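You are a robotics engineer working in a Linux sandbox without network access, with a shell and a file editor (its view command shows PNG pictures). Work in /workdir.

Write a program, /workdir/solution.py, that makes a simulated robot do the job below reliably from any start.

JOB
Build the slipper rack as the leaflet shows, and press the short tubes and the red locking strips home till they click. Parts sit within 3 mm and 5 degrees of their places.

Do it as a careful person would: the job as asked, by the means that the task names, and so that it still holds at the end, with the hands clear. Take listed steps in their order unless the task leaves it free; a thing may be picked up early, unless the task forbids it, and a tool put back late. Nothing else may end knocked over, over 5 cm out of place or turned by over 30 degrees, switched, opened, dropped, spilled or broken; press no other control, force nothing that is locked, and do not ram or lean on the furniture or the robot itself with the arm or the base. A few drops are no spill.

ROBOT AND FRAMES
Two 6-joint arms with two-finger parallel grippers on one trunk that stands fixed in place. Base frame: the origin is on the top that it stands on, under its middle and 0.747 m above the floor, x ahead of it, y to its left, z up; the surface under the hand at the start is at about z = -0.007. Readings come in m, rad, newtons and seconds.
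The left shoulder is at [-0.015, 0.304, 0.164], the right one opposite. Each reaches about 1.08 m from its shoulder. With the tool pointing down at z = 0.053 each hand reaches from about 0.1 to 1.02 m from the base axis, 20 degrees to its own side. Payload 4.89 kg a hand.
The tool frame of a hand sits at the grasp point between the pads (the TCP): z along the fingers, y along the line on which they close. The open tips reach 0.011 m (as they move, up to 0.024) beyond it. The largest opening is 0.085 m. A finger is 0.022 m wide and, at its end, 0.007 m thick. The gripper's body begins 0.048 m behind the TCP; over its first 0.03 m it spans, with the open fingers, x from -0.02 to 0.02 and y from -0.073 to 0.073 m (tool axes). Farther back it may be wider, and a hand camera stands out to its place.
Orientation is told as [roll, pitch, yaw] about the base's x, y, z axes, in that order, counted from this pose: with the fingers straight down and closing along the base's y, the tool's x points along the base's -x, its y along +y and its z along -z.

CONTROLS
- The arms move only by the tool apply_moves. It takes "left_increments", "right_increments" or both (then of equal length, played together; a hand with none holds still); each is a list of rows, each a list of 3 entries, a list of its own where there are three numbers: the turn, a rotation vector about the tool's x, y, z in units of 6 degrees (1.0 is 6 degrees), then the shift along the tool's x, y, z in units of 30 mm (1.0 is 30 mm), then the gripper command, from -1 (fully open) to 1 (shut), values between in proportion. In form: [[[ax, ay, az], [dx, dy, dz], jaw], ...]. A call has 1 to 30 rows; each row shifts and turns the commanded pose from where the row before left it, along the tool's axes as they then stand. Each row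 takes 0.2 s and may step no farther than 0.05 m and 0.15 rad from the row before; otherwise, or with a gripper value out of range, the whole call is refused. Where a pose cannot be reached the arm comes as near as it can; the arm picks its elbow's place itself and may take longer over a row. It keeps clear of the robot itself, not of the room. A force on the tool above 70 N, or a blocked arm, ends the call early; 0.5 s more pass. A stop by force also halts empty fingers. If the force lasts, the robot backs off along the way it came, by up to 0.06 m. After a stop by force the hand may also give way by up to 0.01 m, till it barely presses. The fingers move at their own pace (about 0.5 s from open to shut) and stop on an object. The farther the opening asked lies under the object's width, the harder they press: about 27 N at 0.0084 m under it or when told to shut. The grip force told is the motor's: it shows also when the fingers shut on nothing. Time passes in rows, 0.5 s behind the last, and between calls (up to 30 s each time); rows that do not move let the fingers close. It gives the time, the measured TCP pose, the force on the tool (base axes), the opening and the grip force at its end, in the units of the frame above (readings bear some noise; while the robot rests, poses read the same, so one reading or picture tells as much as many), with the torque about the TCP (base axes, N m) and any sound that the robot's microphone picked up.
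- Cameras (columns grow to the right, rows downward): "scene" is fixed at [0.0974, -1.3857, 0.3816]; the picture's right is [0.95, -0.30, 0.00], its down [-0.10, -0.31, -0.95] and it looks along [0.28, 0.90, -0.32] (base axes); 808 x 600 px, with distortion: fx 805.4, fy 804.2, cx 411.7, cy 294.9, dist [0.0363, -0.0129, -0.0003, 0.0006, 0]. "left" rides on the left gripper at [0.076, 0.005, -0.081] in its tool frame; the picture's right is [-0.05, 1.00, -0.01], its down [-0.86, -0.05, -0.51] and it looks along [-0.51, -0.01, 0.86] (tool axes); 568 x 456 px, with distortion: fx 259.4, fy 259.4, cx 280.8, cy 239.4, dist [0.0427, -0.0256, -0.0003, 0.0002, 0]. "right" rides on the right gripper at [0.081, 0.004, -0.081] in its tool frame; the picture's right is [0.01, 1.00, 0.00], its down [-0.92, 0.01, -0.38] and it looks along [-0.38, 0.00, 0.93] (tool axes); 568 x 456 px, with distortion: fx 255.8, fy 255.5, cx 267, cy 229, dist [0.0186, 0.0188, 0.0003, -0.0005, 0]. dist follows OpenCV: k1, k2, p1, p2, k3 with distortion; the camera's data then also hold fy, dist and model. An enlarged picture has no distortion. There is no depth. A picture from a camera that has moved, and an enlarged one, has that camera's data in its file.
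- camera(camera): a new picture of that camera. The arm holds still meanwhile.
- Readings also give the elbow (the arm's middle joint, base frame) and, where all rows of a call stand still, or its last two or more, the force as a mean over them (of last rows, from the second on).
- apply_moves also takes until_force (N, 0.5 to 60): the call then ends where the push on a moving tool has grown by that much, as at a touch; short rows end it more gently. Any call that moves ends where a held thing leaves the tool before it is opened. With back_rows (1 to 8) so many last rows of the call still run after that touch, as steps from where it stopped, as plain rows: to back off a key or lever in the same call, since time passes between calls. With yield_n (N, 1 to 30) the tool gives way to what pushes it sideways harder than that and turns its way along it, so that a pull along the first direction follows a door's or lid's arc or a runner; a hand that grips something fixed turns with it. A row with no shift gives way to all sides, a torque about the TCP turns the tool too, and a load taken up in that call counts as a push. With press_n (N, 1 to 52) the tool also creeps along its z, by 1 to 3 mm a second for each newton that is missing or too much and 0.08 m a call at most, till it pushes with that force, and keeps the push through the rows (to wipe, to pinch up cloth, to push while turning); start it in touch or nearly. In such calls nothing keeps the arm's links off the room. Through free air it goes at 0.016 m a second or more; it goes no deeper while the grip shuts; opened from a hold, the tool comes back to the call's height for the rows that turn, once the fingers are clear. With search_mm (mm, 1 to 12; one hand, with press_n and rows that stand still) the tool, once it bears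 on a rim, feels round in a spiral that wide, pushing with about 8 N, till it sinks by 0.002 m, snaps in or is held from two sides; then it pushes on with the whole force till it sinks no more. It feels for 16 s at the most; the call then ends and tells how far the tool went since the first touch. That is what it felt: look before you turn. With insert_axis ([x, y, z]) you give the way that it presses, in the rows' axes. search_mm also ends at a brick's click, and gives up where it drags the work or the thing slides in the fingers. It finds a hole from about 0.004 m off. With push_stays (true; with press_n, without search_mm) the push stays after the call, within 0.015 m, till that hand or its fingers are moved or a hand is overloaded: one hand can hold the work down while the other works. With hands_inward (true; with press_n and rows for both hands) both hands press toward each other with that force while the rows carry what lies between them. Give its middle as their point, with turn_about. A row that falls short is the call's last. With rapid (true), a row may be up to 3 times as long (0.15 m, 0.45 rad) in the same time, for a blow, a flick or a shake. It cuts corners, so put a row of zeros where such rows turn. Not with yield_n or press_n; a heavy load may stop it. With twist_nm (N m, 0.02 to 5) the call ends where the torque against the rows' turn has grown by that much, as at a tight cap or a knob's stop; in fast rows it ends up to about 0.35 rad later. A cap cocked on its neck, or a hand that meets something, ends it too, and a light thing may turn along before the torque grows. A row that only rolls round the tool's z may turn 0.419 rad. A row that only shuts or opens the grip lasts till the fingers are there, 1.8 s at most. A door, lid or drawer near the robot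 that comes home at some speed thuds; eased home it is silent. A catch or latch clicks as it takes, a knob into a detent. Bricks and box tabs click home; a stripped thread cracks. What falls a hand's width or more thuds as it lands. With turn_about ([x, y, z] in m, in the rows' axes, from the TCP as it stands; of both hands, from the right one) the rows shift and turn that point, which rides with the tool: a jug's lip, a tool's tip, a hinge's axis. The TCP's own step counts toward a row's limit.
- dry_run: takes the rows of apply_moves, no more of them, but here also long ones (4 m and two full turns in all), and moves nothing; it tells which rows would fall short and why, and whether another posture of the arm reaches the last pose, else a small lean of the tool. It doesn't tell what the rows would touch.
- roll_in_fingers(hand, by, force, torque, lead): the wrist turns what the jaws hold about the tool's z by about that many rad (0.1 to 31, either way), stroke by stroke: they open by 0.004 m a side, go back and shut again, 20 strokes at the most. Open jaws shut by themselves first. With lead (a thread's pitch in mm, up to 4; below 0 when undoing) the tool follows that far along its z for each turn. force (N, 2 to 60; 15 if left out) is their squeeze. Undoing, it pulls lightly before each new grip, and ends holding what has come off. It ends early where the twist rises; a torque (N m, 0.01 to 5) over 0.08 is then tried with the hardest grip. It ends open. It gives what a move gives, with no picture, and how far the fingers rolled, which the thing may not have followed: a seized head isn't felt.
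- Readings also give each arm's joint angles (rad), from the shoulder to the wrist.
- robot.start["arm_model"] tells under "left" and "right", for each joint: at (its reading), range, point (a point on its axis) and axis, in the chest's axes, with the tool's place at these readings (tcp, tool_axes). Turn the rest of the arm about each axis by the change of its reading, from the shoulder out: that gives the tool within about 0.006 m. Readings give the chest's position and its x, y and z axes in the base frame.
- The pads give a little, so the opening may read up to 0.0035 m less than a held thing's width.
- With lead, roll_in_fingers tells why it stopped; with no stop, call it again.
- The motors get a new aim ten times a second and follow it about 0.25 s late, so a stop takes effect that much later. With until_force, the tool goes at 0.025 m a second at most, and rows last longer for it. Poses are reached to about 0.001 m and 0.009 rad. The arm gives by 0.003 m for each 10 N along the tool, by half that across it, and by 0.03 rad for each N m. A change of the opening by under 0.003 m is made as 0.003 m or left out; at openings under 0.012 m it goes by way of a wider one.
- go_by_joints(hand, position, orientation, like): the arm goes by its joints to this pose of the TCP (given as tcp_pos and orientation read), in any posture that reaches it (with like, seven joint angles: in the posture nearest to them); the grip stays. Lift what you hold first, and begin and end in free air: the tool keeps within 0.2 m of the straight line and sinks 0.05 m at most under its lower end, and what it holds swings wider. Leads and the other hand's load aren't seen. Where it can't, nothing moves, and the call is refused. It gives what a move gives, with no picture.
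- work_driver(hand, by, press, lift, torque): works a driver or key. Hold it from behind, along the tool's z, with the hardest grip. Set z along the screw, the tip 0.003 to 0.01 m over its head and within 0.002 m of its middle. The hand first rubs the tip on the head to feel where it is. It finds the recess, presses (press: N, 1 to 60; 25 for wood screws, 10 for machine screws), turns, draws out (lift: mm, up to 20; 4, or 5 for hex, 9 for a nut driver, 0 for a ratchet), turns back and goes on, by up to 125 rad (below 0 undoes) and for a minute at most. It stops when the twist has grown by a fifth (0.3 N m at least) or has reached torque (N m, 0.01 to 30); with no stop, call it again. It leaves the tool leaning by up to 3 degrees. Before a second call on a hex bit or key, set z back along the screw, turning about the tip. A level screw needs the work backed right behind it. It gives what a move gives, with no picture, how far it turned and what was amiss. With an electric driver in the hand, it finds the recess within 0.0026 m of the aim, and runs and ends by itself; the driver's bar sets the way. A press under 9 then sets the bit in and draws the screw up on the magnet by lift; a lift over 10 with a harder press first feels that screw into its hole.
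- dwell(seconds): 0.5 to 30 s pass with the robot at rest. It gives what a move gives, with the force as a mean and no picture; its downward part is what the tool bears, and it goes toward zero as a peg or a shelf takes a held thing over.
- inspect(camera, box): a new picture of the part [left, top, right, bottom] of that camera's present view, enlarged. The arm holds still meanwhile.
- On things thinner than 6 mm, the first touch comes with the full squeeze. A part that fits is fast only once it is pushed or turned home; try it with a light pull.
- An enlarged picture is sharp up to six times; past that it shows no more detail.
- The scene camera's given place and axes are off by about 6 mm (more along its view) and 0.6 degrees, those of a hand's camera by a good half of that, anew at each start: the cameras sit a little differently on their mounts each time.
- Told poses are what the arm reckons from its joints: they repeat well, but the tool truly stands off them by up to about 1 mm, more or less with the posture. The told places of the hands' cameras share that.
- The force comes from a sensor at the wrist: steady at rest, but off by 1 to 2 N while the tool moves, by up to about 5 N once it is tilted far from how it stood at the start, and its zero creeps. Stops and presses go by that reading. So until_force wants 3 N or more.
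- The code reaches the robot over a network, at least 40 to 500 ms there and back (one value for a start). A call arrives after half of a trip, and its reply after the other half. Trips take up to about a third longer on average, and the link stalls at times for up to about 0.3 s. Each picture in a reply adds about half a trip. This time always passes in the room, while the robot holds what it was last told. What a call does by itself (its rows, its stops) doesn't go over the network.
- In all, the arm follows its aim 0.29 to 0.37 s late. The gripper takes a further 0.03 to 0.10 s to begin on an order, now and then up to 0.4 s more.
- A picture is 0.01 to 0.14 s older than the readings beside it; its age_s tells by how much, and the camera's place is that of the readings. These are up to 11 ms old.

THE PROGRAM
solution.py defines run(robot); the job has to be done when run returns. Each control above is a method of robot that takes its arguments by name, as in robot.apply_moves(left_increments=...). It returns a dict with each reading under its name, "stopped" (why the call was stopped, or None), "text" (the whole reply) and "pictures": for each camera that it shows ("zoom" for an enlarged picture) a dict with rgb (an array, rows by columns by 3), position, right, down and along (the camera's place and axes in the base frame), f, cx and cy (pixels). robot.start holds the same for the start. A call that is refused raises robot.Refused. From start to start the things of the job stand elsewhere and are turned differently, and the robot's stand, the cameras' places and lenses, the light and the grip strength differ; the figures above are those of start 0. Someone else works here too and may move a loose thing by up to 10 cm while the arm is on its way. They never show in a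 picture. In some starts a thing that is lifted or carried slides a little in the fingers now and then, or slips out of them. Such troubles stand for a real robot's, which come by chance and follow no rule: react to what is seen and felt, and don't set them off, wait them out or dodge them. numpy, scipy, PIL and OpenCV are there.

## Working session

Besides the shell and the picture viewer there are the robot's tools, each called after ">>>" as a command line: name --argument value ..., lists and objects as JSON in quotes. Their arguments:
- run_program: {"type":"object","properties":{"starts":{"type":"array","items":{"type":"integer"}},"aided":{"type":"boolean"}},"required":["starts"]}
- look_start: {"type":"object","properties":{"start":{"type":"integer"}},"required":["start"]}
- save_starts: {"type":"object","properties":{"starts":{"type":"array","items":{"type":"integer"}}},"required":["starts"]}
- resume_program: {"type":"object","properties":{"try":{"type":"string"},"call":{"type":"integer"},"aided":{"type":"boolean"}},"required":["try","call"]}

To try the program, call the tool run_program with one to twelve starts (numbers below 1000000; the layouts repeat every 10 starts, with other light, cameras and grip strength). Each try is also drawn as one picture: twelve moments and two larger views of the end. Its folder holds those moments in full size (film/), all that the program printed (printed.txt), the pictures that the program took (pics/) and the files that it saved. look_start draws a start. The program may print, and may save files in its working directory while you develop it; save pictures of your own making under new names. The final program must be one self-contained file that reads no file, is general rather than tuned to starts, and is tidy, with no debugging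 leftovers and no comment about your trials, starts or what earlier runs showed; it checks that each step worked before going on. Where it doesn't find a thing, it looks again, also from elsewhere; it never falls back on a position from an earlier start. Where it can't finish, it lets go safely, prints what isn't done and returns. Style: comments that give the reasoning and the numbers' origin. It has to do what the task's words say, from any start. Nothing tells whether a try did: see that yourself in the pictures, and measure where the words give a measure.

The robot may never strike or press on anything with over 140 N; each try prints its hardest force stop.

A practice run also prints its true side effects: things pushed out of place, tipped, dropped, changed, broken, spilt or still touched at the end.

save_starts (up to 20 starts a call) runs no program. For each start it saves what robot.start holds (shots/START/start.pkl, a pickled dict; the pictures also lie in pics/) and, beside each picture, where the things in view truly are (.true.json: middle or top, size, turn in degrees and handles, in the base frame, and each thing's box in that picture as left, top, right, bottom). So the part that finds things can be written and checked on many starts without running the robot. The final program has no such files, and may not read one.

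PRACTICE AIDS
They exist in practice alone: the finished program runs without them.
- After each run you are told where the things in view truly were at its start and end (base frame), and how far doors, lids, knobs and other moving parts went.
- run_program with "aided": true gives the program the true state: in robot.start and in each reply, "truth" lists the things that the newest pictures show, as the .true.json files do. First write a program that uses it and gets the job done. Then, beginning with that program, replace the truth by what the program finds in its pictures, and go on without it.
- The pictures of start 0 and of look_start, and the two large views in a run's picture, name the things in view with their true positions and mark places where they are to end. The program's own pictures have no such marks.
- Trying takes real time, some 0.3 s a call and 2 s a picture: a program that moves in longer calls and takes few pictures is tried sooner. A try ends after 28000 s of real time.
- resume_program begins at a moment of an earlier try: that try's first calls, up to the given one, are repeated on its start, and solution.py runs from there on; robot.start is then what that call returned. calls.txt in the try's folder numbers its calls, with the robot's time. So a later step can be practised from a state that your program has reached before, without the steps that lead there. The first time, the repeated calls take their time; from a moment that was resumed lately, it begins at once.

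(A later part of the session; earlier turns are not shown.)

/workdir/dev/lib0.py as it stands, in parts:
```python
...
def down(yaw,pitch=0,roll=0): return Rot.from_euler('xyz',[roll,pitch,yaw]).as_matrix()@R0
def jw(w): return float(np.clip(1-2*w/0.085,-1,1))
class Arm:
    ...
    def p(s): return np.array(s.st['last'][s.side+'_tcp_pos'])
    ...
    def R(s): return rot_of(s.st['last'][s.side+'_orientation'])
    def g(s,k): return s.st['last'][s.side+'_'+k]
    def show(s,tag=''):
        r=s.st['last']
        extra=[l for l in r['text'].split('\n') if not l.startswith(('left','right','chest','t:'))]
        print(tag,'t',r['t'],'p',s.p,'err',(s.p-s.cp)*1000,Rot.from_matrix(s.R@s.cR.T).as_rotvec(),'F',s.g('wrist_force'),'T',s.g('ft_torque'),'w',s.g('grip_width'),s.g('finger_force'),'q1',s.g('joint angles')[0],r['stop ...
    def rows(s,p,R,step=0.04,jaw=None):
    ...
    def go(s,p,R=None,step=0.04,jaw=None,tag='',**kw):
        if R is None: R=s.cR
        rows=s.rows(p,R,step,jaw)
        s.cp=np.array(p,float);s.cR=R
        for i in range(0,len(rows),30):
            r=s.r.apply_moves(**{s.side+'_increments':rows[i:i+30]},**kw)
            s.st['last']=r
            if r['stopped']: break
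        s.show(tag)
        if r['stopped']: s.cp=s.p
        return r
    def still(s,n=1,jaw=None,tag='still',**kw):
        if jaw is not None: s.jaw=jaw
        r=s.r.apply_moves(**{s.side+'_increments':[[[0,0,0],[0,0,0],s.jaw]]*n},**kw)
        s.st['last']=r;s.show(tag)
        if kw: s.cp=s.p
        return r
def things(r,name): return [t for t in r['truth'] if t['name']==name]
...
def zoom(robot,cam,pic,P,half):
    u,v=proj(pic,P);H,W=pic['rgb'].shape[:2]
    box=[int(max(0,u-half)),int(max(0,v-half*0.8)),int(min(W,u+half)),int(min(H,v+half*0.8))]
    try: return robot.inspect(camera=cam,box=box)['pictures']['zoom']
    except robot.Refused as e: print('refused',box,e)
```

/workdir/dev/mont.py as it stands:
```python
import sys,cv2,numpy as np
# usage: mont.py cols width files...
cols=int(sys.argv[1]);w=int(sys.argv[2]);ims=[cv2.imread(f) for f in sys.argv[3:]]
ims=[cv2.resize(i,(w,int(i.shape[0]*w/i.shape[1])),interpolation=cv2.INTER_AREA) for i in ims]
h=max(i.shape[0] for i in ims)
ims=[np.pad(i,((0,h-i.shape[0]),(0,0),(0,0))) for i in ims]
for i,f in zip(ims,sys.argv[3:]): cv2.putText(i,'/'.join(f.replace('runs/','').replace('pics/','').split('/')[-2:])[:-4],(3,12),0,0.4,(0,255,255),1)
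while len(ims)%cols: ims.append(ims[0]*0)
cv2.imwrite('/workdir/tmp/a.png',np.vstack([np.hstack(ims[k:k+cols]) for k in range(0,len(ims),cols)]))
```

```bash
cd /workdir; for f in runs/005_start10/pics/*right.json; do echo -n "$(basename $f) "; python3 -c "
import json,sys;d=json.load(open('$f'));print(d['position'],d['right'])"; done; head -40 runs/005_start10/calls.txt | tr '\n' ';'; ls runs/005_start10/pics/*zoom.png | xargs -n1 basename | tr '\n' ' '; python3 dev/mont.py 3 600 $(ls runs/005_start10/pics/*right.png | sed -n 2,7p)
```

```text
000_right.json [0.126, -0.9296, 0.3751] [0.0128, 0.9971, 0.0745]
004_right.json [0.3386, -0.7446, 0.3345] [0.0129, 0.9972, 0.0743]
010_right.json [0.3286, -0.4049, 0.3346] [0.0132, 0.9972, 0.0742]
018_right.json [0.3634, -0.4306, 0.3347] [-0.9971, 0.0183, 0.0745]
025_right.json [0.2987, -0.4044, 0.3838] [0.016, 0.9969, 0.0772]
029_right.json [0.3554, -0.3683, 0.3344] [0.9975, -0.0132, 0.0694]
036_right.json [0.3092, -0.1124, 0.333] [0.1145, 0.9889, 0.0947]
042_right.json [0.2193, -0.7365, 0.1574] [0.0221, 0.9971, 0.0725]
048_right.json [0.241, -0.7338, 0.2026] [0.0227, 0.997, 0.0739]
063_right.json [0.3543, -0.8492, 0.1427] [0.0887, 0.9934, 0.0733]
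069_right.json [0.3587, -0.8464, 0.195] [0.0934, 0.993, 0.0718]
1 3.2 s apply_moves;2 5.0 s apply_moves;3 5.1 s camera;4 5.3 s inspect;5 5.5 s inspect;6 5.7 s inspect;7 8.4 s apply_moves;8 9.3 s apply_moves;9 9.5 s camera;10 9.7 s inspect;11 9.9 s inspect;12 10.1 s inspect;13 10.3 s inspect;14 13.7 s apply_moves;15 14.7 s apply_moves;16 14.8 s camera;17 15.0 s inspect;18 15.2 s inspect;19 15.6 s inspect;20 19.0 s apply_moves;21 20.0 s apply_moves;22 20.1 s camera;23 23.5 s apply_moves;24 24.5 s apply_moves;25 24.6 s camera;26 24.8 s inspect;27 25.2 s inspect;28 25.4 s inspect;29 28.8 s apply_moves;30 29.8 s apply_moves;31 29.9 s camera;32 30.1 s inspect;33 34.3 s apply_moves;34 35.7 s apply_moves;35 37.3 s apply_moves;36 37.4 s camera;37 39.6 s apply_moves;38 40.7 s apply_moves;39 41.8 s apply_moves;40 43.0 s apply_moves;005_zoom.png 006_zoom.png 007_zoom.png 011_zoom.png 012_zoom.png 013_zoom.png 015_zoom.png 019_zoom.png 020_zoom.png 022_zoom.png 030_zoom.png 031_zoom.png 032_zoom.png 037_zoom.png 052_zoom.png 053_zoom.png 073_zoom.png 074_zoom.png 
```

View /workdir/tmp/a.png

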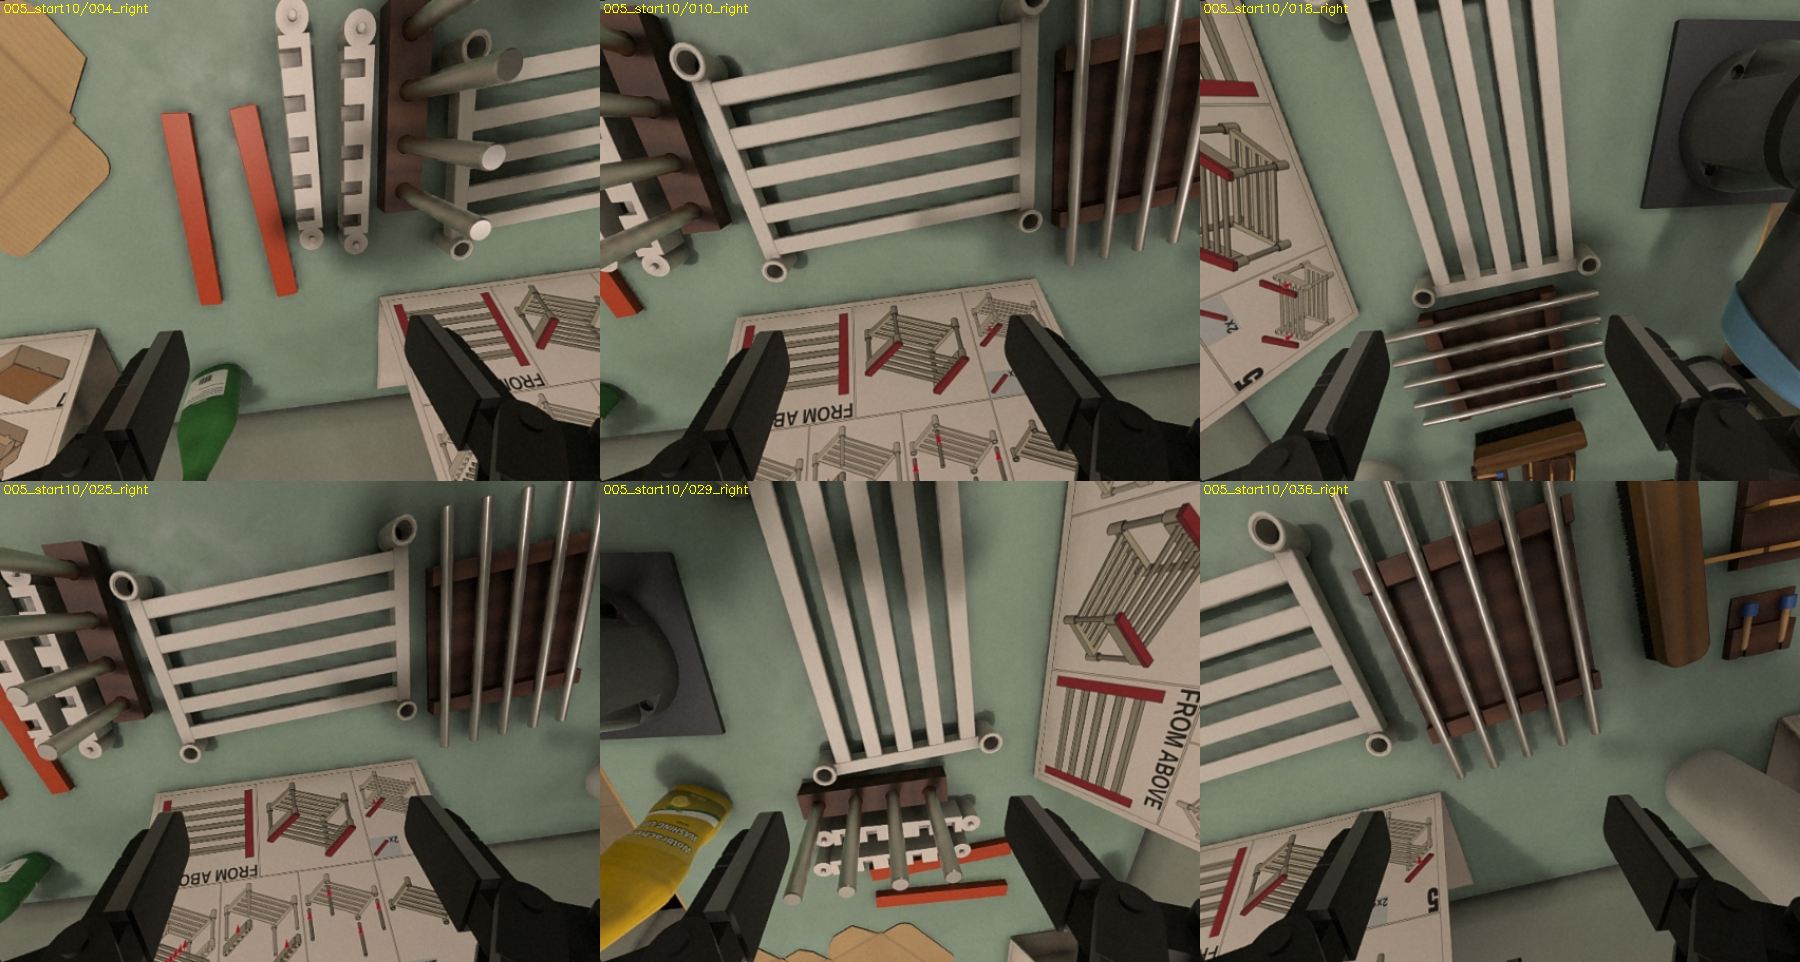

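```bash
cd /workdir; P=runs/005_start10/pics; python3 dev/mont.py 3 568 $P/005_zoom.png $P/007_zoom.png $P/011_zoom.png $P/012_zoom.png $P/013_zoom.png $P/037_zoom.png; cat $P/013_zoom.json; python3 - <<'EOF'
import re
s=open('/workdir/dev/lib0.py').read()
s=s.replace("        if r['stopped']: s.cp=s.p\n","        if r['stopped']:\n            s.cp=s.p\n            if np.linalg.norm(Rot.from_matrix(s.R@s.cR.T).as_rotvec())>0.02: s.cR=s.R\n")
s=s.replace(",r['stopped'],extra)",",[e[:150] for e in extra])")
open('/workdir/dev/lib0.py','w').write(s)
EOF
cat dev/lib0.py > solution.py; cat >> solution.py <<'EOF'
def run(robot):
    st={'last':robot.start}
    A=Arm(robot,'right',st)
    A.show=lambda tag='':None
    S=robot.start['pictures']['scene']
    b=things(robot.start,'slipper rack base')[0]
    c=np.array(b['centre']);yaw=np.radians(b['yaw']);z0=b['foot_top_z'][0]
    cam=lambda: robot.camera(camera='right')['pictures']['right']
    A.go([0.42,-0.74,0.3],down(0))
    for name,i in (('side bar',1),('locking strip',1),('short tube',3)):
        t=things(robot.start,name)[i];p=np.array(t['centre']);y=np.radians(t['yaw']+90)
        if name=='short tube': y=0
        zt=max(t['foot_top_z'][1]-0.002,z0+0.026)
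        A.go([p[0],p[1],0.25],down(y),jaw=jw(0.042))
        A.go([p[0],p[1],zt+0.04]);cam()
        A.go([p[0],p[1],zt],step=0.01,until_force=10)
        A.still(1,jaw=1);Arm.show(A,name)
        A.go([p[0],p[1],0.33]);A.still(2);Arm.show(A,name);cam()
        A.go([0.25,-0.98,0.3],down(0,0,-1.3));A.still(1)
        if name=='short tube':
            zoom(robot,'scene',S,A.p+A.R[:,2]*0.15,70)
        else:
            zoom(robot,'scene',S,A.p+[0,-0.03,0],280)
            zoom(robot,'scene',S,A.p+[-0.1,-0.03,0],70)
        A.go([p[0],p[1],0.33],down(y))
        A.go([p[0],p[1],zt+0.03])
        A.go([p[0],p[1],zt-0.01],step=0.005,until_force=5)
        A.still(1,jaw=jw(0.042))
        A.go([p[0],p[1],0.25])
EOF
```

```text
{"position": [0.3286, -0.4049, 0.3346], "right": [0.0131, 0.9972, 0.0741], "down": [0.9169, -0.0416, 0.397], "along": [0.3989, 0.0627, -0.9148], "f": 1618.8, "cx": 1465.7, "cy": 1254.4, "age_s": 0.037}
```

View /workdir/tmp/a.png

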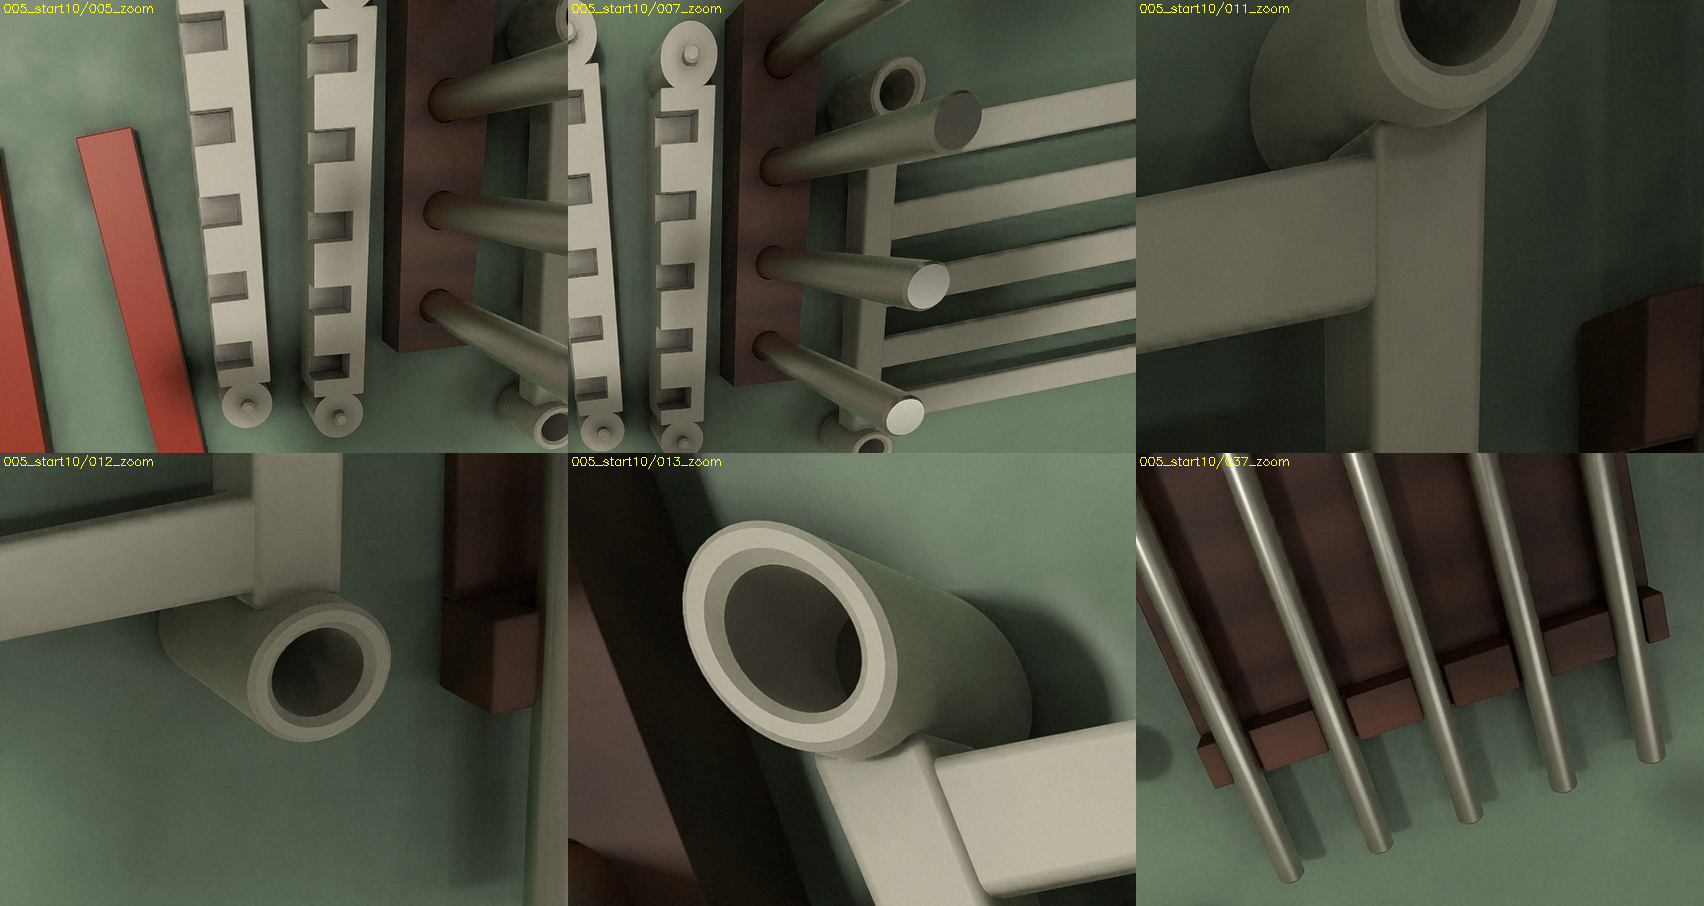

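>>> run_program --starts '[10]' --aided true

```text
start 10: the program ran to its end; ended at 81 s after 51 calls; force stops 0; side effects: none; picture: runs/006_start10/film.png
truly, at the start (base frame, m): slipper rack base middle [0.36, -0.397, 0.015], turned -81.0 degrees; side bar middle [0.371, -0.662, 0.015], turned -87.0 degrees; side bar middle [0.362, -0.718, 0.015], turned -85.0 degrees; long tube middle [0.325, -0.005, 0.012], turned -169.0 degrees; long tube middle [0.333, -0.048, 0.012], turned -169.0 degrees; long tube middle [0.342, -0.094, 0.012], turned -169.0 degrees; long tube middle [0.351, -0.138, 0.012], turned -169.0 degrees; long tube middle [0.359, -0.183, 0.012], turned -169.0 degrees; short tube middle [0.266, -0.617, 0.074], turned -124.0 degrees; short tube middle [0.315, -0.613, 0.074], turned 39.0 degrees; short tube middle [0.365, -0.609, 0.074], turned 168.0 degrees; short tube middle [0.414, -0.605, 0.074], turned -121.0 degrees; locking strip middle [0.441, -0.759, 0.0], turned -80.0 degrees; locking strip middle [0.448, -0.845, 0.0], turned -89.0 degrees; tube rest middle [0.342, -0.093, 0.003], turned -79.0 degrees; brown mailer left lid wing middle [0.27, -0.969, -0.005], turned to 0.0 degrees (shut 90.0, open 0.0)
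truly, at the end (base frame, m): slipper rack base middle [0.36, -0.397, 0.015], turned -81.0 degrees; side bar middle [0.371, -0.662, 0.015], turned -87.0 degrees; side bar middle [0.362, -0.718, 0.015], turned -85.0 degrees; long tube middle [0.325, -0.005, 0.012], turned -169.0 degrees; long tube middle [0.333, -0.048, 0.012], turned -169.0 degrees; long tube middle [0.342, -0.094, 0.012], turned -169.0 degrees; long tube middle [0.351, -0.138, 0.012], turned -169.0 degrees; long tube middle [0.359, -0.183, 0.012], turned -169.0 degrees; short tube middle [0.266, -0.617, 0.074], turned -124.0 degrees; short tube middle [0.315, -0.613, 0.074], turned 39.0 degrees; short tube middle [0.365, -0.609, 0.074], turned 168.0 degrees; short tube middle [0.415, -0.605, 0.074], turned -121.0 degrees; locking strip middle [0.441, -0.759, 0.0], turned -80.0 degrees; locking strip middle [0.448, -0.845, 0.0], turned -89.0 degrees; tube holder middle [0.34, -0.611, 0.007], turned -85.0 degrees; tube rest middle [0.342, -0.093, 0.003], turned -79.0 degrees
truly, parts that move: brown mailer left lid wing turns from 90 (shut) to 0 (open) degrees: 0 at the start, 0 to 0 on the way, 0 at the end; brown mailer tuck flap turns from 90 (shut) to 0 (open) degrees: -0 at the start, -0 to -0 on the way, -0 at the end
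side bar t 10.2 p [ 0.3615 -0.7182  0.0347] err [-0.5 -0.2  0.7] [ 0.0033 -0.0037 -0.0023] F [0.3, 0.5, 0.5] T [-0.06, 0.13, -0.04] w 0.0281 24.3 q1 -1.105 []
side bar t 13.7 p [ 0.361  -0.7184  0.3304] err [-1.  -0.4  0.4] [ 0.0018  0.0022 -0.0013] F [0.4, 0.5, -0.8] T [-0.06, 0.04, -0.03] w 0.0281 23.4 q1 -1.103 []
locking strip t 36.7 p [ 0.4478 -0.8448  0.0191] err [-0.2  0.2  0.1] [ 0.0001 -0.003  -0.0015] F [0.0, 0.3, 0.7] T [-0.07, -0.01, -0.01] w 0.0281 23.9 q1 -1.066 []
locking strip t 40.2 p [ 0.4474 -0.8452  0.33  ] err [-0.6 -0.2  0. ] [ 0.     -0.002  -0.0015] F [0.2, 0.1, -0.7] T [-0.01, 0.0, -0.02] w 0.0281 23.6 q1 -1.068 []
short tube t 62.8 p [ 0.4137 -0.6047  0.1484] err [-0.3  0.3  0.4] [ 0.004 -0.002 -0.004] F [0.1, 0.4, 1.3] T [-0.02, 0.0, 0.01] w 0.0172 24.1 q1 -0.826 []
short tube t 65.7 p [ 0.4141 -0.6046  0.3298] err [ 0.1  0.4 -0.2] [ 0.004 -0.002 -0.004] F [0.5, 0.1, -0.5] T [-0.02, 0.07, -0.01] w 0.0172 24.0 q1 -0.824 []
refused [824, 225, 808, 337] 824 is not a number from 0 to 808
```

```bash
cd /workdir; P=runs/006_start10/pics; python3 dev/mont.py 3 568 $(ls $P/*right.png | sed -n '3p;5p;7p') $(ls $P/*zoom.png | sed -n '2p;3p;4p')
```

```text
(no output)
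```

View /workdir/tmp/a.png

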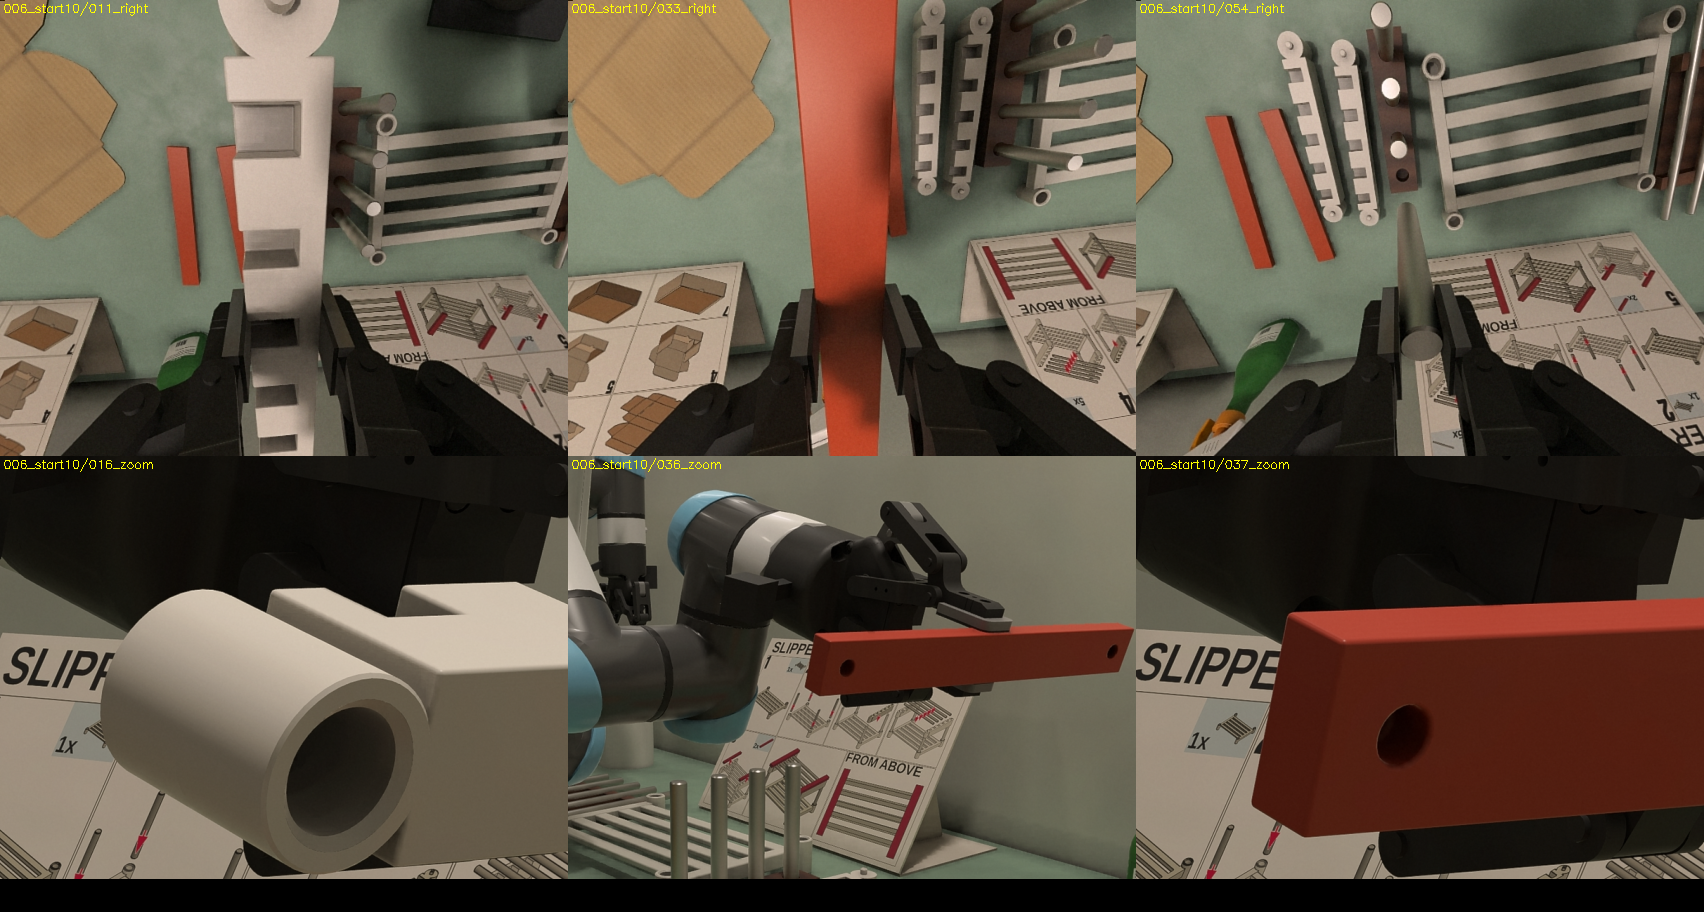

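```bash
cd /workdir
cat dev/lib0.py > solution.py; cat >> solution.py <<'EOF'
def run(robot):
    st={'last':robot.start}
    A=Arm(robot,'right',st)
    def show(tag=''):
        if tag in('','still'): return
        r=st['last'];extra=[l[:260] for l in r['text'].split('\n') if not l.startswith(('left','right','chest','t:','stopped in row'))]
        print(tag,A.p,A.g('wrist_force'),A.g('ft_torque'),A.g('grip_width'),'STOP' if r['stopped'] else '',extra)
    A.show=show
    b=things(robot.start,'slipper rack base')[0]
    c=np.array(b['centre']);yaw=np.radians(b['yaw']);z0=b['foot_top_z'][0];s=b['size'][0]/0.28
    cam=lambda: robot.camera(camera='right')['pictures']['right']
    e1=np.array([np.cos(yaw),np.sin(yaw),0]);e2=np.array([-e1[1],e1[0],0])
    A.go([0.42,-0.74,0.3],down(0))
    def pick(name,i,dz,y=None):
        t=things(robot.start,name)[i];p=np.array(t['centre'])
        if y is None: y=np.radians(t['yaw']+90)
        zt=max(t['foot_top_z'][1]+dz,z0+0.027)
        A.go([p[0],p[1],0.25],down(y),jaw=jw(0.042))
        A.go([p[0],p[1],zt+0.04])
        A.go([p[0],p[1],zt],step=0.01,until_force=10)
        A.still(1,jaw=1,tag='grip '+name)
        A.go([p[0],p[1],0.33])
        return zt-t['foot_top_z'][0]
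    tops=[]
    for i,sg in ((3,1),(2,-1)):
        h=pick('short tube',i,-0.015,0)
        k=c+0.128*s*e1+sg*0.088*s*e2
        A.go([k[0],k[1],0.33],down(0))
        A.go([k[0],k[1],z0+0.037*s+h+0.005],tag='above')
        A.go([k[0],k[1],z0+h],step=0.003,until_force=6,tag='touch')
        if sg==1:
            for f in (8,15,22,30,40,50): A.still(8,press_n=f,tag='press%d'%f)
        else:
            A.still(8,press_n=45,search_mm=4,tag='search')
        tops.append(A.p)
        A.still(1,jaw=jw(0.04),tag='open')
        A.go(A.p+[0,0,0.06]);cam();A.still(1,jaw=1)
        A.go(A.p-[0,0,0.04],step=0.003,until_force=5,tag='tip touch')
        A.go(A.p-[0,0,0.03],step=0.002,until_force=58,tag='tip press')
        A.go([k[0],k[1],0.3])
    m=(tops[0]+tops[1])/2;d=tops[0]-tops[1];y=np.arctan2(d[1],d[0]);print('span',np.linalg.norm(d[:2])/s,np.degrees(y))
    h=pick('side bar',1,-0.01)
    A.go([m[0],m[1],0.33],down(y));A.go([m[0],m[1],0.175+h],tag='above')
    A.go([m[0],m[1],0.1+h],step=0.003,until_force=6,tag='touch')
    for f in (8,15,25,40): A.still(8,press_n=f,tag='press%d'%f)
    A.still(1,jaw=jw(0.045),tag='open');A.go([m[0],m[1],0.3]);cam();robot.camera(camera='scene')
    h=pick('locking strip',1,-0.01)
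    A.go([m[0],m[1],0.33],down(y));A.go([m[0],m[1],0.2+h],tag='above')
    A.go([m[0],m[1],0.1+h],step=0.003,until_force=5,tag='touch')
    for f in (8,15): A.still(8,press_n=f,tag='press%d'%f)
    A.still(1,jaw=jw(0.045),tag='open');A.go(A.p+[0,0,0.03]);A.still(1,jaw=1)
    A.go(A.p-[0,0,0.04],step=0.003,until_force=5,tag='tip touch')
    for f in (15,25,35,45,52): A.still(8,press_n=f,tag='press%d'%f)
    A.go([m[0],m[1],0.3]);cam();robot.camera(camera='scene')
EOF
```

```text
(no output)
```

>>> run_program --starts '[10]' --aided true

```text
start 10: the program ran to its end; ended at 161 s after 76 calls; force stops 0; side effects: none; picture: runs/007_start10/film.png
truly, at the start (base frame, m): slipper rack base middle [0.36, -0.397, 0.015], turned -81.0 degrees; side bar middle [0.371, -0.662, 0.015], turned -87.0 degrees; side bar middle [0.362, -0.718, 0.015], turned -85.0 degrees; long tube middle [0.325, -0.005, 0.012], turned -169.0 degrees; long tube middle [0.333, -0.048, 0.012], turned -169.0 degrees; long tube middle [0.342, -0.094, 0.012], turned -169.0 degrees; long tube middle [0.351, -0.138, 0.012], turned -169.0 degrees; long tube middle [0.359, -0.183, 0.012], turned -169.0 degrees; short tube middle [0.266, -0.617, 0.074], turned -124.0 degrees; short tube middle [0.315, -0.613, 0.074], turned 39.0 degrees; short tube middle [0.365, -0.609, 0.074], turned 168.0 degrees; short tube middle [0.414, -0.605, 0.074], turned -121.0 degrees; locking strip middle [0.441, -0.759, 0.0], turned -80.0 degrees; locking strip middle [0.448, -0.845, 0.0], turned -89.0 degrees; tube rest middle [0.342, -0.093, 0.003], turned -79.0 degrees; brown mailer left lid wing middle [0.27, -0.969, -0.005], turned to 0.0 degrees (shut 90.0, open 0.0)
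truly, at the end (base frame, m): slipper rack base middle [0.366, -0.403, 0.015], turned -84.0 degrees; side bar middle [0.371, -0.662, 0.015], turned -87.0 degrees; side bar middle [0.411, -0.45, 0.041], turned 70.0 degrees; long tube middle [0.325, -0.005, 0.012], turned -169.0 degrees; long tube middle [0.333, -0.048, 0.012], turned -169.0 degrees; long tube middle [0.342, -0.094, 0.012], turned -169.0 degrees; long tube middle [0.351, -0.138, 0.012], turned -169.0 degrees; long tube middle [0.359, -0.183, 0.012], turned -169.0 degrees; short tube middle [0.266, -0.617, 0.074], turned -124.0 degrees; short tube middle [0.315, -0.613, 0.074], turned 38.0 degrees; short tube middle [0.235, -0.438, 0.002], turned 74.0 degrees; short tube middle [0.484, -0.541, 0.084], turned -126.0 degrees; locking strip middle [0.441, -0.759, 0.0], turned -80.0 degrees; locking strip middle [0.428, -0.534, 0.034], turned 113.0 degrees; tube rest middle [0.342, -0.093, 0.003], turned -79.0 degrees; tube holder middle [0.34, -0.612, 0.007], turned -85.0 degrees
truly, parts that move: brown mailer left lid wing turns from 90 (shut) to 0 (open) degrees: 0 at the start, 0 to 0 on the way, 0 at the end; brown mailer tuck flap turns from 90 (shut) to 0 (open) degrees: -0 at the start, -0 to -0 on the way, -0 at the end
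04, -0.01] 0.04  []
tip touch [ 0.4839 -0.5282  0.1516] [-0.1, 0.0, 0.5] [-0.06, -0.02, -0.06] 0.0169 STOP []
tip press [ 0.4858 -0.5287  0.1313] [-0.3, 5.0, 24.9] [0.03, 0.12, -0.02] 0.0169  []
grip short tube [ 0.3652 -0.6092  0.1349] [0.2, 0.1, 1.0] [-0.01, 0.03, 0.01] 0.0169  []
above [ 0.2816 -0.56    0.1774] [0.3, 0.3, -0.1] [-0.05, 0.02, 0.0] 0.0169  []
touch [ 0.2826 -0.5607  0.1727] [0.6, 0.1, 0.5] [-0.08, 0.05, -0.02] 0.0169 STOP []
search [ 0.2822 -0.5597  0.1717] [0.3, -2.4, 7.7] [-0.42, -0.04, -0.02] 0.0169  ['the right tool went since the first touch: [0.0001, 0.001, -0.0009]']
open [ 0.2821 -0.5596  0.1716] [0.1, 0.1, 0.3] [-0.03, 0.0, -0.01] 0.04  []
tip touch [ 0.2822 -0.5575  0.185 ] [0.3, 0.5, 1.0] [-0.09, 0.05, 0.01] 0.0  []
tip press [ 0.2825 -0.5568  0.151 ] [0.0, 0.4, 0.8] [-0.06, 0.0, -0.01] 0.0  []
span 0.17704349071974612 8.621477781326952
grip side bar [ 0.3623 -0.717   0.0223] [0.0, 0.8, 1.0] [-0.08, 0.08, -0.02] 0.0281  []
above [ 0.3845 -0.5441  0.2035] [0.5, 0.1, 0.2] [-0.01, 0.08, -0.01] 0.0281  []
touch [ 0.3846 -0.5442  0.1866] [0.0, 0.6, -0.1] [-0.09, 0.0, -0.01] 0.0281 STOP []
press8 [ 0.3846 -0.5442  0.1847] [-0.7, 0.6, 6.4] [-0.09, -0.51, -0.03] 0.0281  []
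press15 [ 0.3846 -0.5442  0.1736] [0.2, -0.1, 6.7] [-0.01, -0.5, -0.02] 0.0281  []
press25 [ 0.3857 -0.5439  0.1482] [0.8, 0.4, 6.5] [0.03, -0.49, 0.03] 0.0281  []
press40 [ 0.3856 -0.5443  0.1217] [-5.0, 5.7, 37.0] [0.07, 0.08, -0.23] 0.0281  []
open [ 0.3856 -0.5444  0.1217] [0.2, 0.2, 0.6] [0.0, 0.03, 0.0] 0.0452  []
grip locking strip [ 0.4467 -0.8442  0.0163] [-0.5, 0.4, 5.5] [-0.02, 0.24, -0.02] 0.0281  []
above [ 0.3837 -0.5442  0.2268] [0.3, 0.6, 0.0] [-0.09, 0.03, 0.0] 0.0281  []
touch [ 0.3845 -0.5445  0.1816] [0.3, 0.0, -0.1] [0.01, 0.03, 0.0] 0.0281 STOP []
press8 [ 0.3848 -0.5449  0.1781] [-1.9, 0.5, 5.7] [0.0, -0.43, 0.06] 0.0281  []
press15 [ 0.3854 -0.5443  0.1649] [1.3, 0.5, 4.5] [-0.07, -0.38, -0.02] 0.0281  []
open [ 0.3853 -0.5444  0.1647] [0.4, 0.6, 0.7] [-0.1, 0.07, -0.01] 0.0452  []
tip touch [ 0.3833 -0.5449  0.1507] [0.4, 0.7, 0.5] [-0.1, 0.06, 0.0] 0.0  []
press15 [ 0.383  -0.5448  0.1146] [0.1, -0.2, 1.0] [0.03, 0.01, 0.01] 0.0  []
press25 [ 0.3831 -0.545   0.0794] [0.2, 0.2, 0.6] [-0.02, 0.04, 0.0] 0.0  []
press35 [ 0.3831 -0.5449  0.0639] [-7.1, 7.0, 35.8] [0.05, 0.22, 0.0] 0.0  []
press45 [ 0.3832 -0.545   0.0638] [-8.6, 8.4, 44.2] [0.09, 0.27, -0.01] 0.0  []
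press52 [ 0.3833 -0.5451  0.0638] [-7.2, 8.5, 51.9] [0.08, 0.3, -0.02] 0.0  []
```

```bash
cd /workdir; head -11 runs/007_start10/printed.txt; P=runs/007_start10/pics; python3 dev/mont.py 3 500 $(ls $P/*right.png | sed -n '2p;3p') $(ls $P/*scene.png | tail -1)
```

```text
grip short tube [ 0.4136 -0.6049  0.1355] [0.0, -0.1, 0.9] [0.01, 0.0, -0.01] 0.0172  []
above [ 0.4838 -0.5279  0.1787] [0.1, 0.6, 0.0] [-0.08, 0.02, 0.0] 0.0172  []
touch [ 0.4838 -0.5279  0.1466] [0.4, 0.6, 1.4] [-0.09, 0.02, -0.01] 0.0169 STOP []
press8 [ 0.4847 -0.5283  0.1465] [-0.2, 0.8, 7.9] [-0.01, 0.14, 0.0] 0.0169  []
press15 [ 0.4849 -0.5284  0.1464] [-0.7, 1.6, 14.9] [-0.07, 0.11, -0.01] 0.0172  []
press22 [ 0.4855 -0.5286  0.1463] [-1.3, 1.8, 22.2] [0.0, 0.13, -0.01] 0.0172  []
press30 [ 0.4853 -0.5286  0.1451] [-4.0, 2.3, 30.1] [0.18, 0.11, 0.0] 0.0169  ['heard: snap']
press40 [ 0.4857 -0.5287  0.1262] [-1.2, 4.7, 24.7] [0.09, 0.05, -0.01] 0.0169  []
press50 [ 0.486  -0.5288  0.1105] [-6.6, 4.6, 49.9] [0.11, 0.22, 0.03] 0.0169  []
open [ 0.4862 -0.5289  0.1109] [-0.4, 0.1, 1.6] [-0.02, -0.04, -0.01] 0.04  []
tip touch [ 0.4839 -0.5282  0.1516] [-0.1, 0.0, 0.5] [-0.06, -0.02, -0.06] 0.0169 STOP []
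```

View /workdir/tmp/a.png

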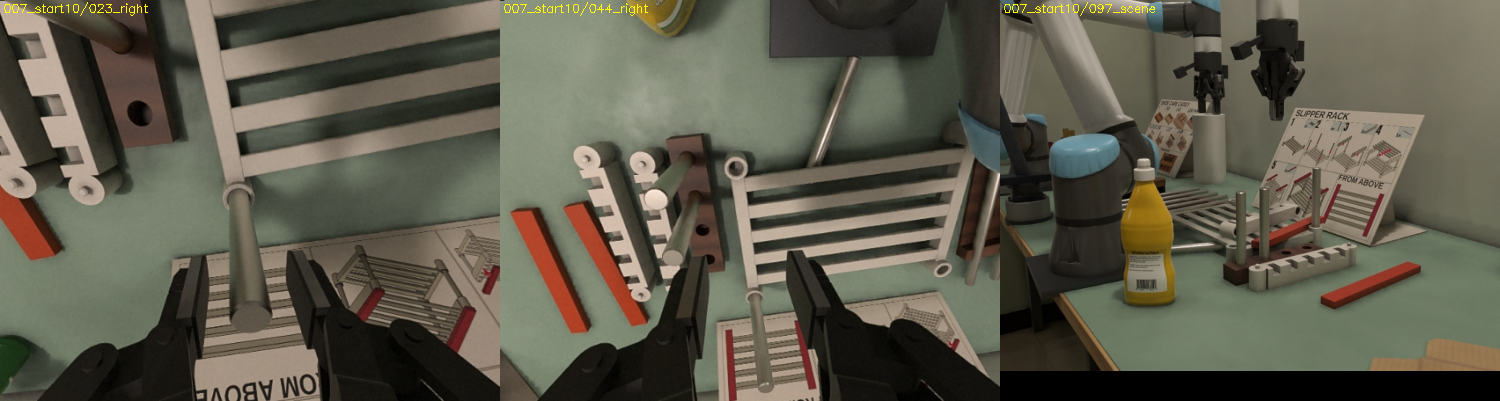

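```bash
cd /workdir
cat > dev/ba0.py <<'EOF'
import json,cv2,numpy as np,glob,pickle
from scipy.spatial.transform import Rotation as Rot
from scipy.optimize import least_squares
np.set_printoptions(precision=4,suppress=True)
def load(f):
    d=json.load(open(f[:-4]+'.json'));d={k:(np.array(v) if isinstance(v,list) else v) for k,v in d.items()};d['rgb']=cv2.imread(f)[...,::-1].copy();return d
def pose(pic,c):
    R=np.array([pic['right'],pic['down'],pic['along']]).T
    return pic['position']+R@c[:3],R@Rot.from_rotvec(c[3:]).as_matrix()
def proj(pic,P,c=np.zeros(6)):
    p,R=pose(pic,c);q=(P-p)@R
    x=q[...,0]/q[...,2];y=q[...,1]/q[...,2];r2=x*x+y*y;d=pic.get('dist',np.zeros(5));k=1+d[0]*r2+d[1]*r2*r2
    return np.stack([pic['cx']+pic['f']*(x*k+2*d[2]*x*y+d[3]*(r2+2*x*x)),pic['cy']+pic.get('fy',pic['f'])*(y*k+d[2]*(r2+2*y*y)+2*d[3]*x*y)],-1)
if __name__=='__main__':
    D='runs/005_start10/pics/'
    # pixel convention: shift between zoom and wide
    for w,z in (('004_right','005_zoom'),('004_right','007_zoom'),('010_right','012_zoom'),('010_right','013_zoom'),('036_right','037_zoom')):
        W=load(D+w+'.png');Z=load(D+z+'.png');h,ww=Z['rgb'].shape[:2]
        u,v=np.meshgrid(np.arange(ww),np.arange(h));p,R=pose(Z,np.zeros(6))
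        P=p+np.dstack([(u-Z['cx'])/Z['f'],(v-Z['cy'])/Z['f'],u*0+1])@R.T*0.3
        uv=proj(W,P).astype('f4');a=cv2.remap(W['rgb'][...,0],uv[...,0],uv[...,1],cv2.INTER_CUBIC).astype('f4')
        k=Z['f']/W['f'];b=cv2.GaussianBlur(Z['rgb'][...,0].astype('f4'),(0,0),k*0.6)
        _,M=cv2.findTransformECC(b,a,np.eye(2,3,dtype='f4'),cv2.MOTION_TRANSLATION,(3,100,1e-7))
        print(z,Z['rgb'].shape,k,M[:,2]/k,'half-pixel prediction',0.5/k-0.5)
EOF
python3 dev/ba0.py; python3 -c "import torch" ; python3 -c "import matplotlib; print(matplotlib.__version__)"; python3 -c "import mujoco"
```

```text
005_zoom (453, 568, 3) 2.1880276285495013 [-0.1625 -0.2456] half-pixel prediction -0.2714836899333567
007_zoom (453, 568, 3) 1.8998465080583269 [-0.6378  0.1041] half-pixel prediction -0.23682084427388406
012_zoom (453, 568, 3) 6.306600153491941 [-0.1776 -0.2859] half-pixel prediction -0.42071797992090054
013_zoom (453, 568, 3) 6.211818879508825 [-0.373  -0.3234] half-pixel prediction -0.419508277736595
037_zoom (453, 568, 3) 2.839217191097467 [-0.3024 -0.314 ] half-pixel prediction -0.32389512096229217Traceback (most recent call last):
  File "<string>", line 1, in <module>
    import torch
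ModuleNotFoundError: No module named 'torch'
Traceback (most recent call last):
  File "<string>", line 1, in <module>
    import matplotlib; print(matplotlib.__version__)
    ^^^^^^^^^^^^^^^^^
ModuleNotFoundError: No module named 'matplotlib'
```

```bash
cd /workdir; cat > dev/geo0.py <<'EOF'
import sys;sys.path.insert(0,'dev')
from ba0 import *
D='runs/005_start10/pics/';s=0.326/0.28;z0=-0.0068
def ortho(pic,c,yaw,z,xr,yr,res,cal=np.zeros(6)):
    xs=np.arange(xr[0],xr[1],res);ys=np.arange(yr[1],yr[0],-res);X,Y=np.meshgrid(xs,ys)
    e1=np.array([np.cos(yaw),np.sin(yaw),0]);e2=np.array([-e1[1],e1[0],0])
    P=np.array([c[0],c[1],z0+z*s/1000])+(X[...,None]*e1+Y[...,None]*e2)*s/1000
    uv=(proj(pic,P,cal)-0.5).astype('f4');im=cv2.remap(pic['rgb'],uv[...,0],uv[...,1],cv2.INTER_CUBIC)
    im=np.clip(im*1.25,0,255).astype('u1')
    for x in range(int(np.ceil(xr[0]/5))*5,xr[1],5):
        u=int(round((x-xr[0])/res));im[::6,u]=(255,255,0) if x%10==0 else (0,200,255)
        if x%10==0: cv2.putText(im,str(x),(u+1,10),0,0.35,(255,0,255),1)
    for y in range(int(np.ceil((yr[0]+1)/5))*5,yr[1],5):
        v=int(round((yr[1]-y)/res));im[v,::6]=(255,255,0) if y%10==0 else (0,200,255)
        if y%10==0: cv2.putText(im,str(y),(0,v-1),0,0.35,(255,0,255),1)
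    return im
a=ortho(load(D+'007_zoom.png'),(0.371,-0.662),np.radians(3),33,(-110,110),(-22,22),0.14)
b=ortho(load(D+'010_right.png'),(0.36,-0.397),np.radians(9),30,(-110,110),(-145,-95),0.14)
c=ortho(load(D+'037_zoom.png'),(0.342,-0.093),np.radians(101),16,(-110,110),(-140,-60),0.14)
cv2.imwrite('tmp/a.png',np.vstack([a,b,c])[...,::-1])
EOF
python3 dev/geo0.py
```

```text
(no output)
```

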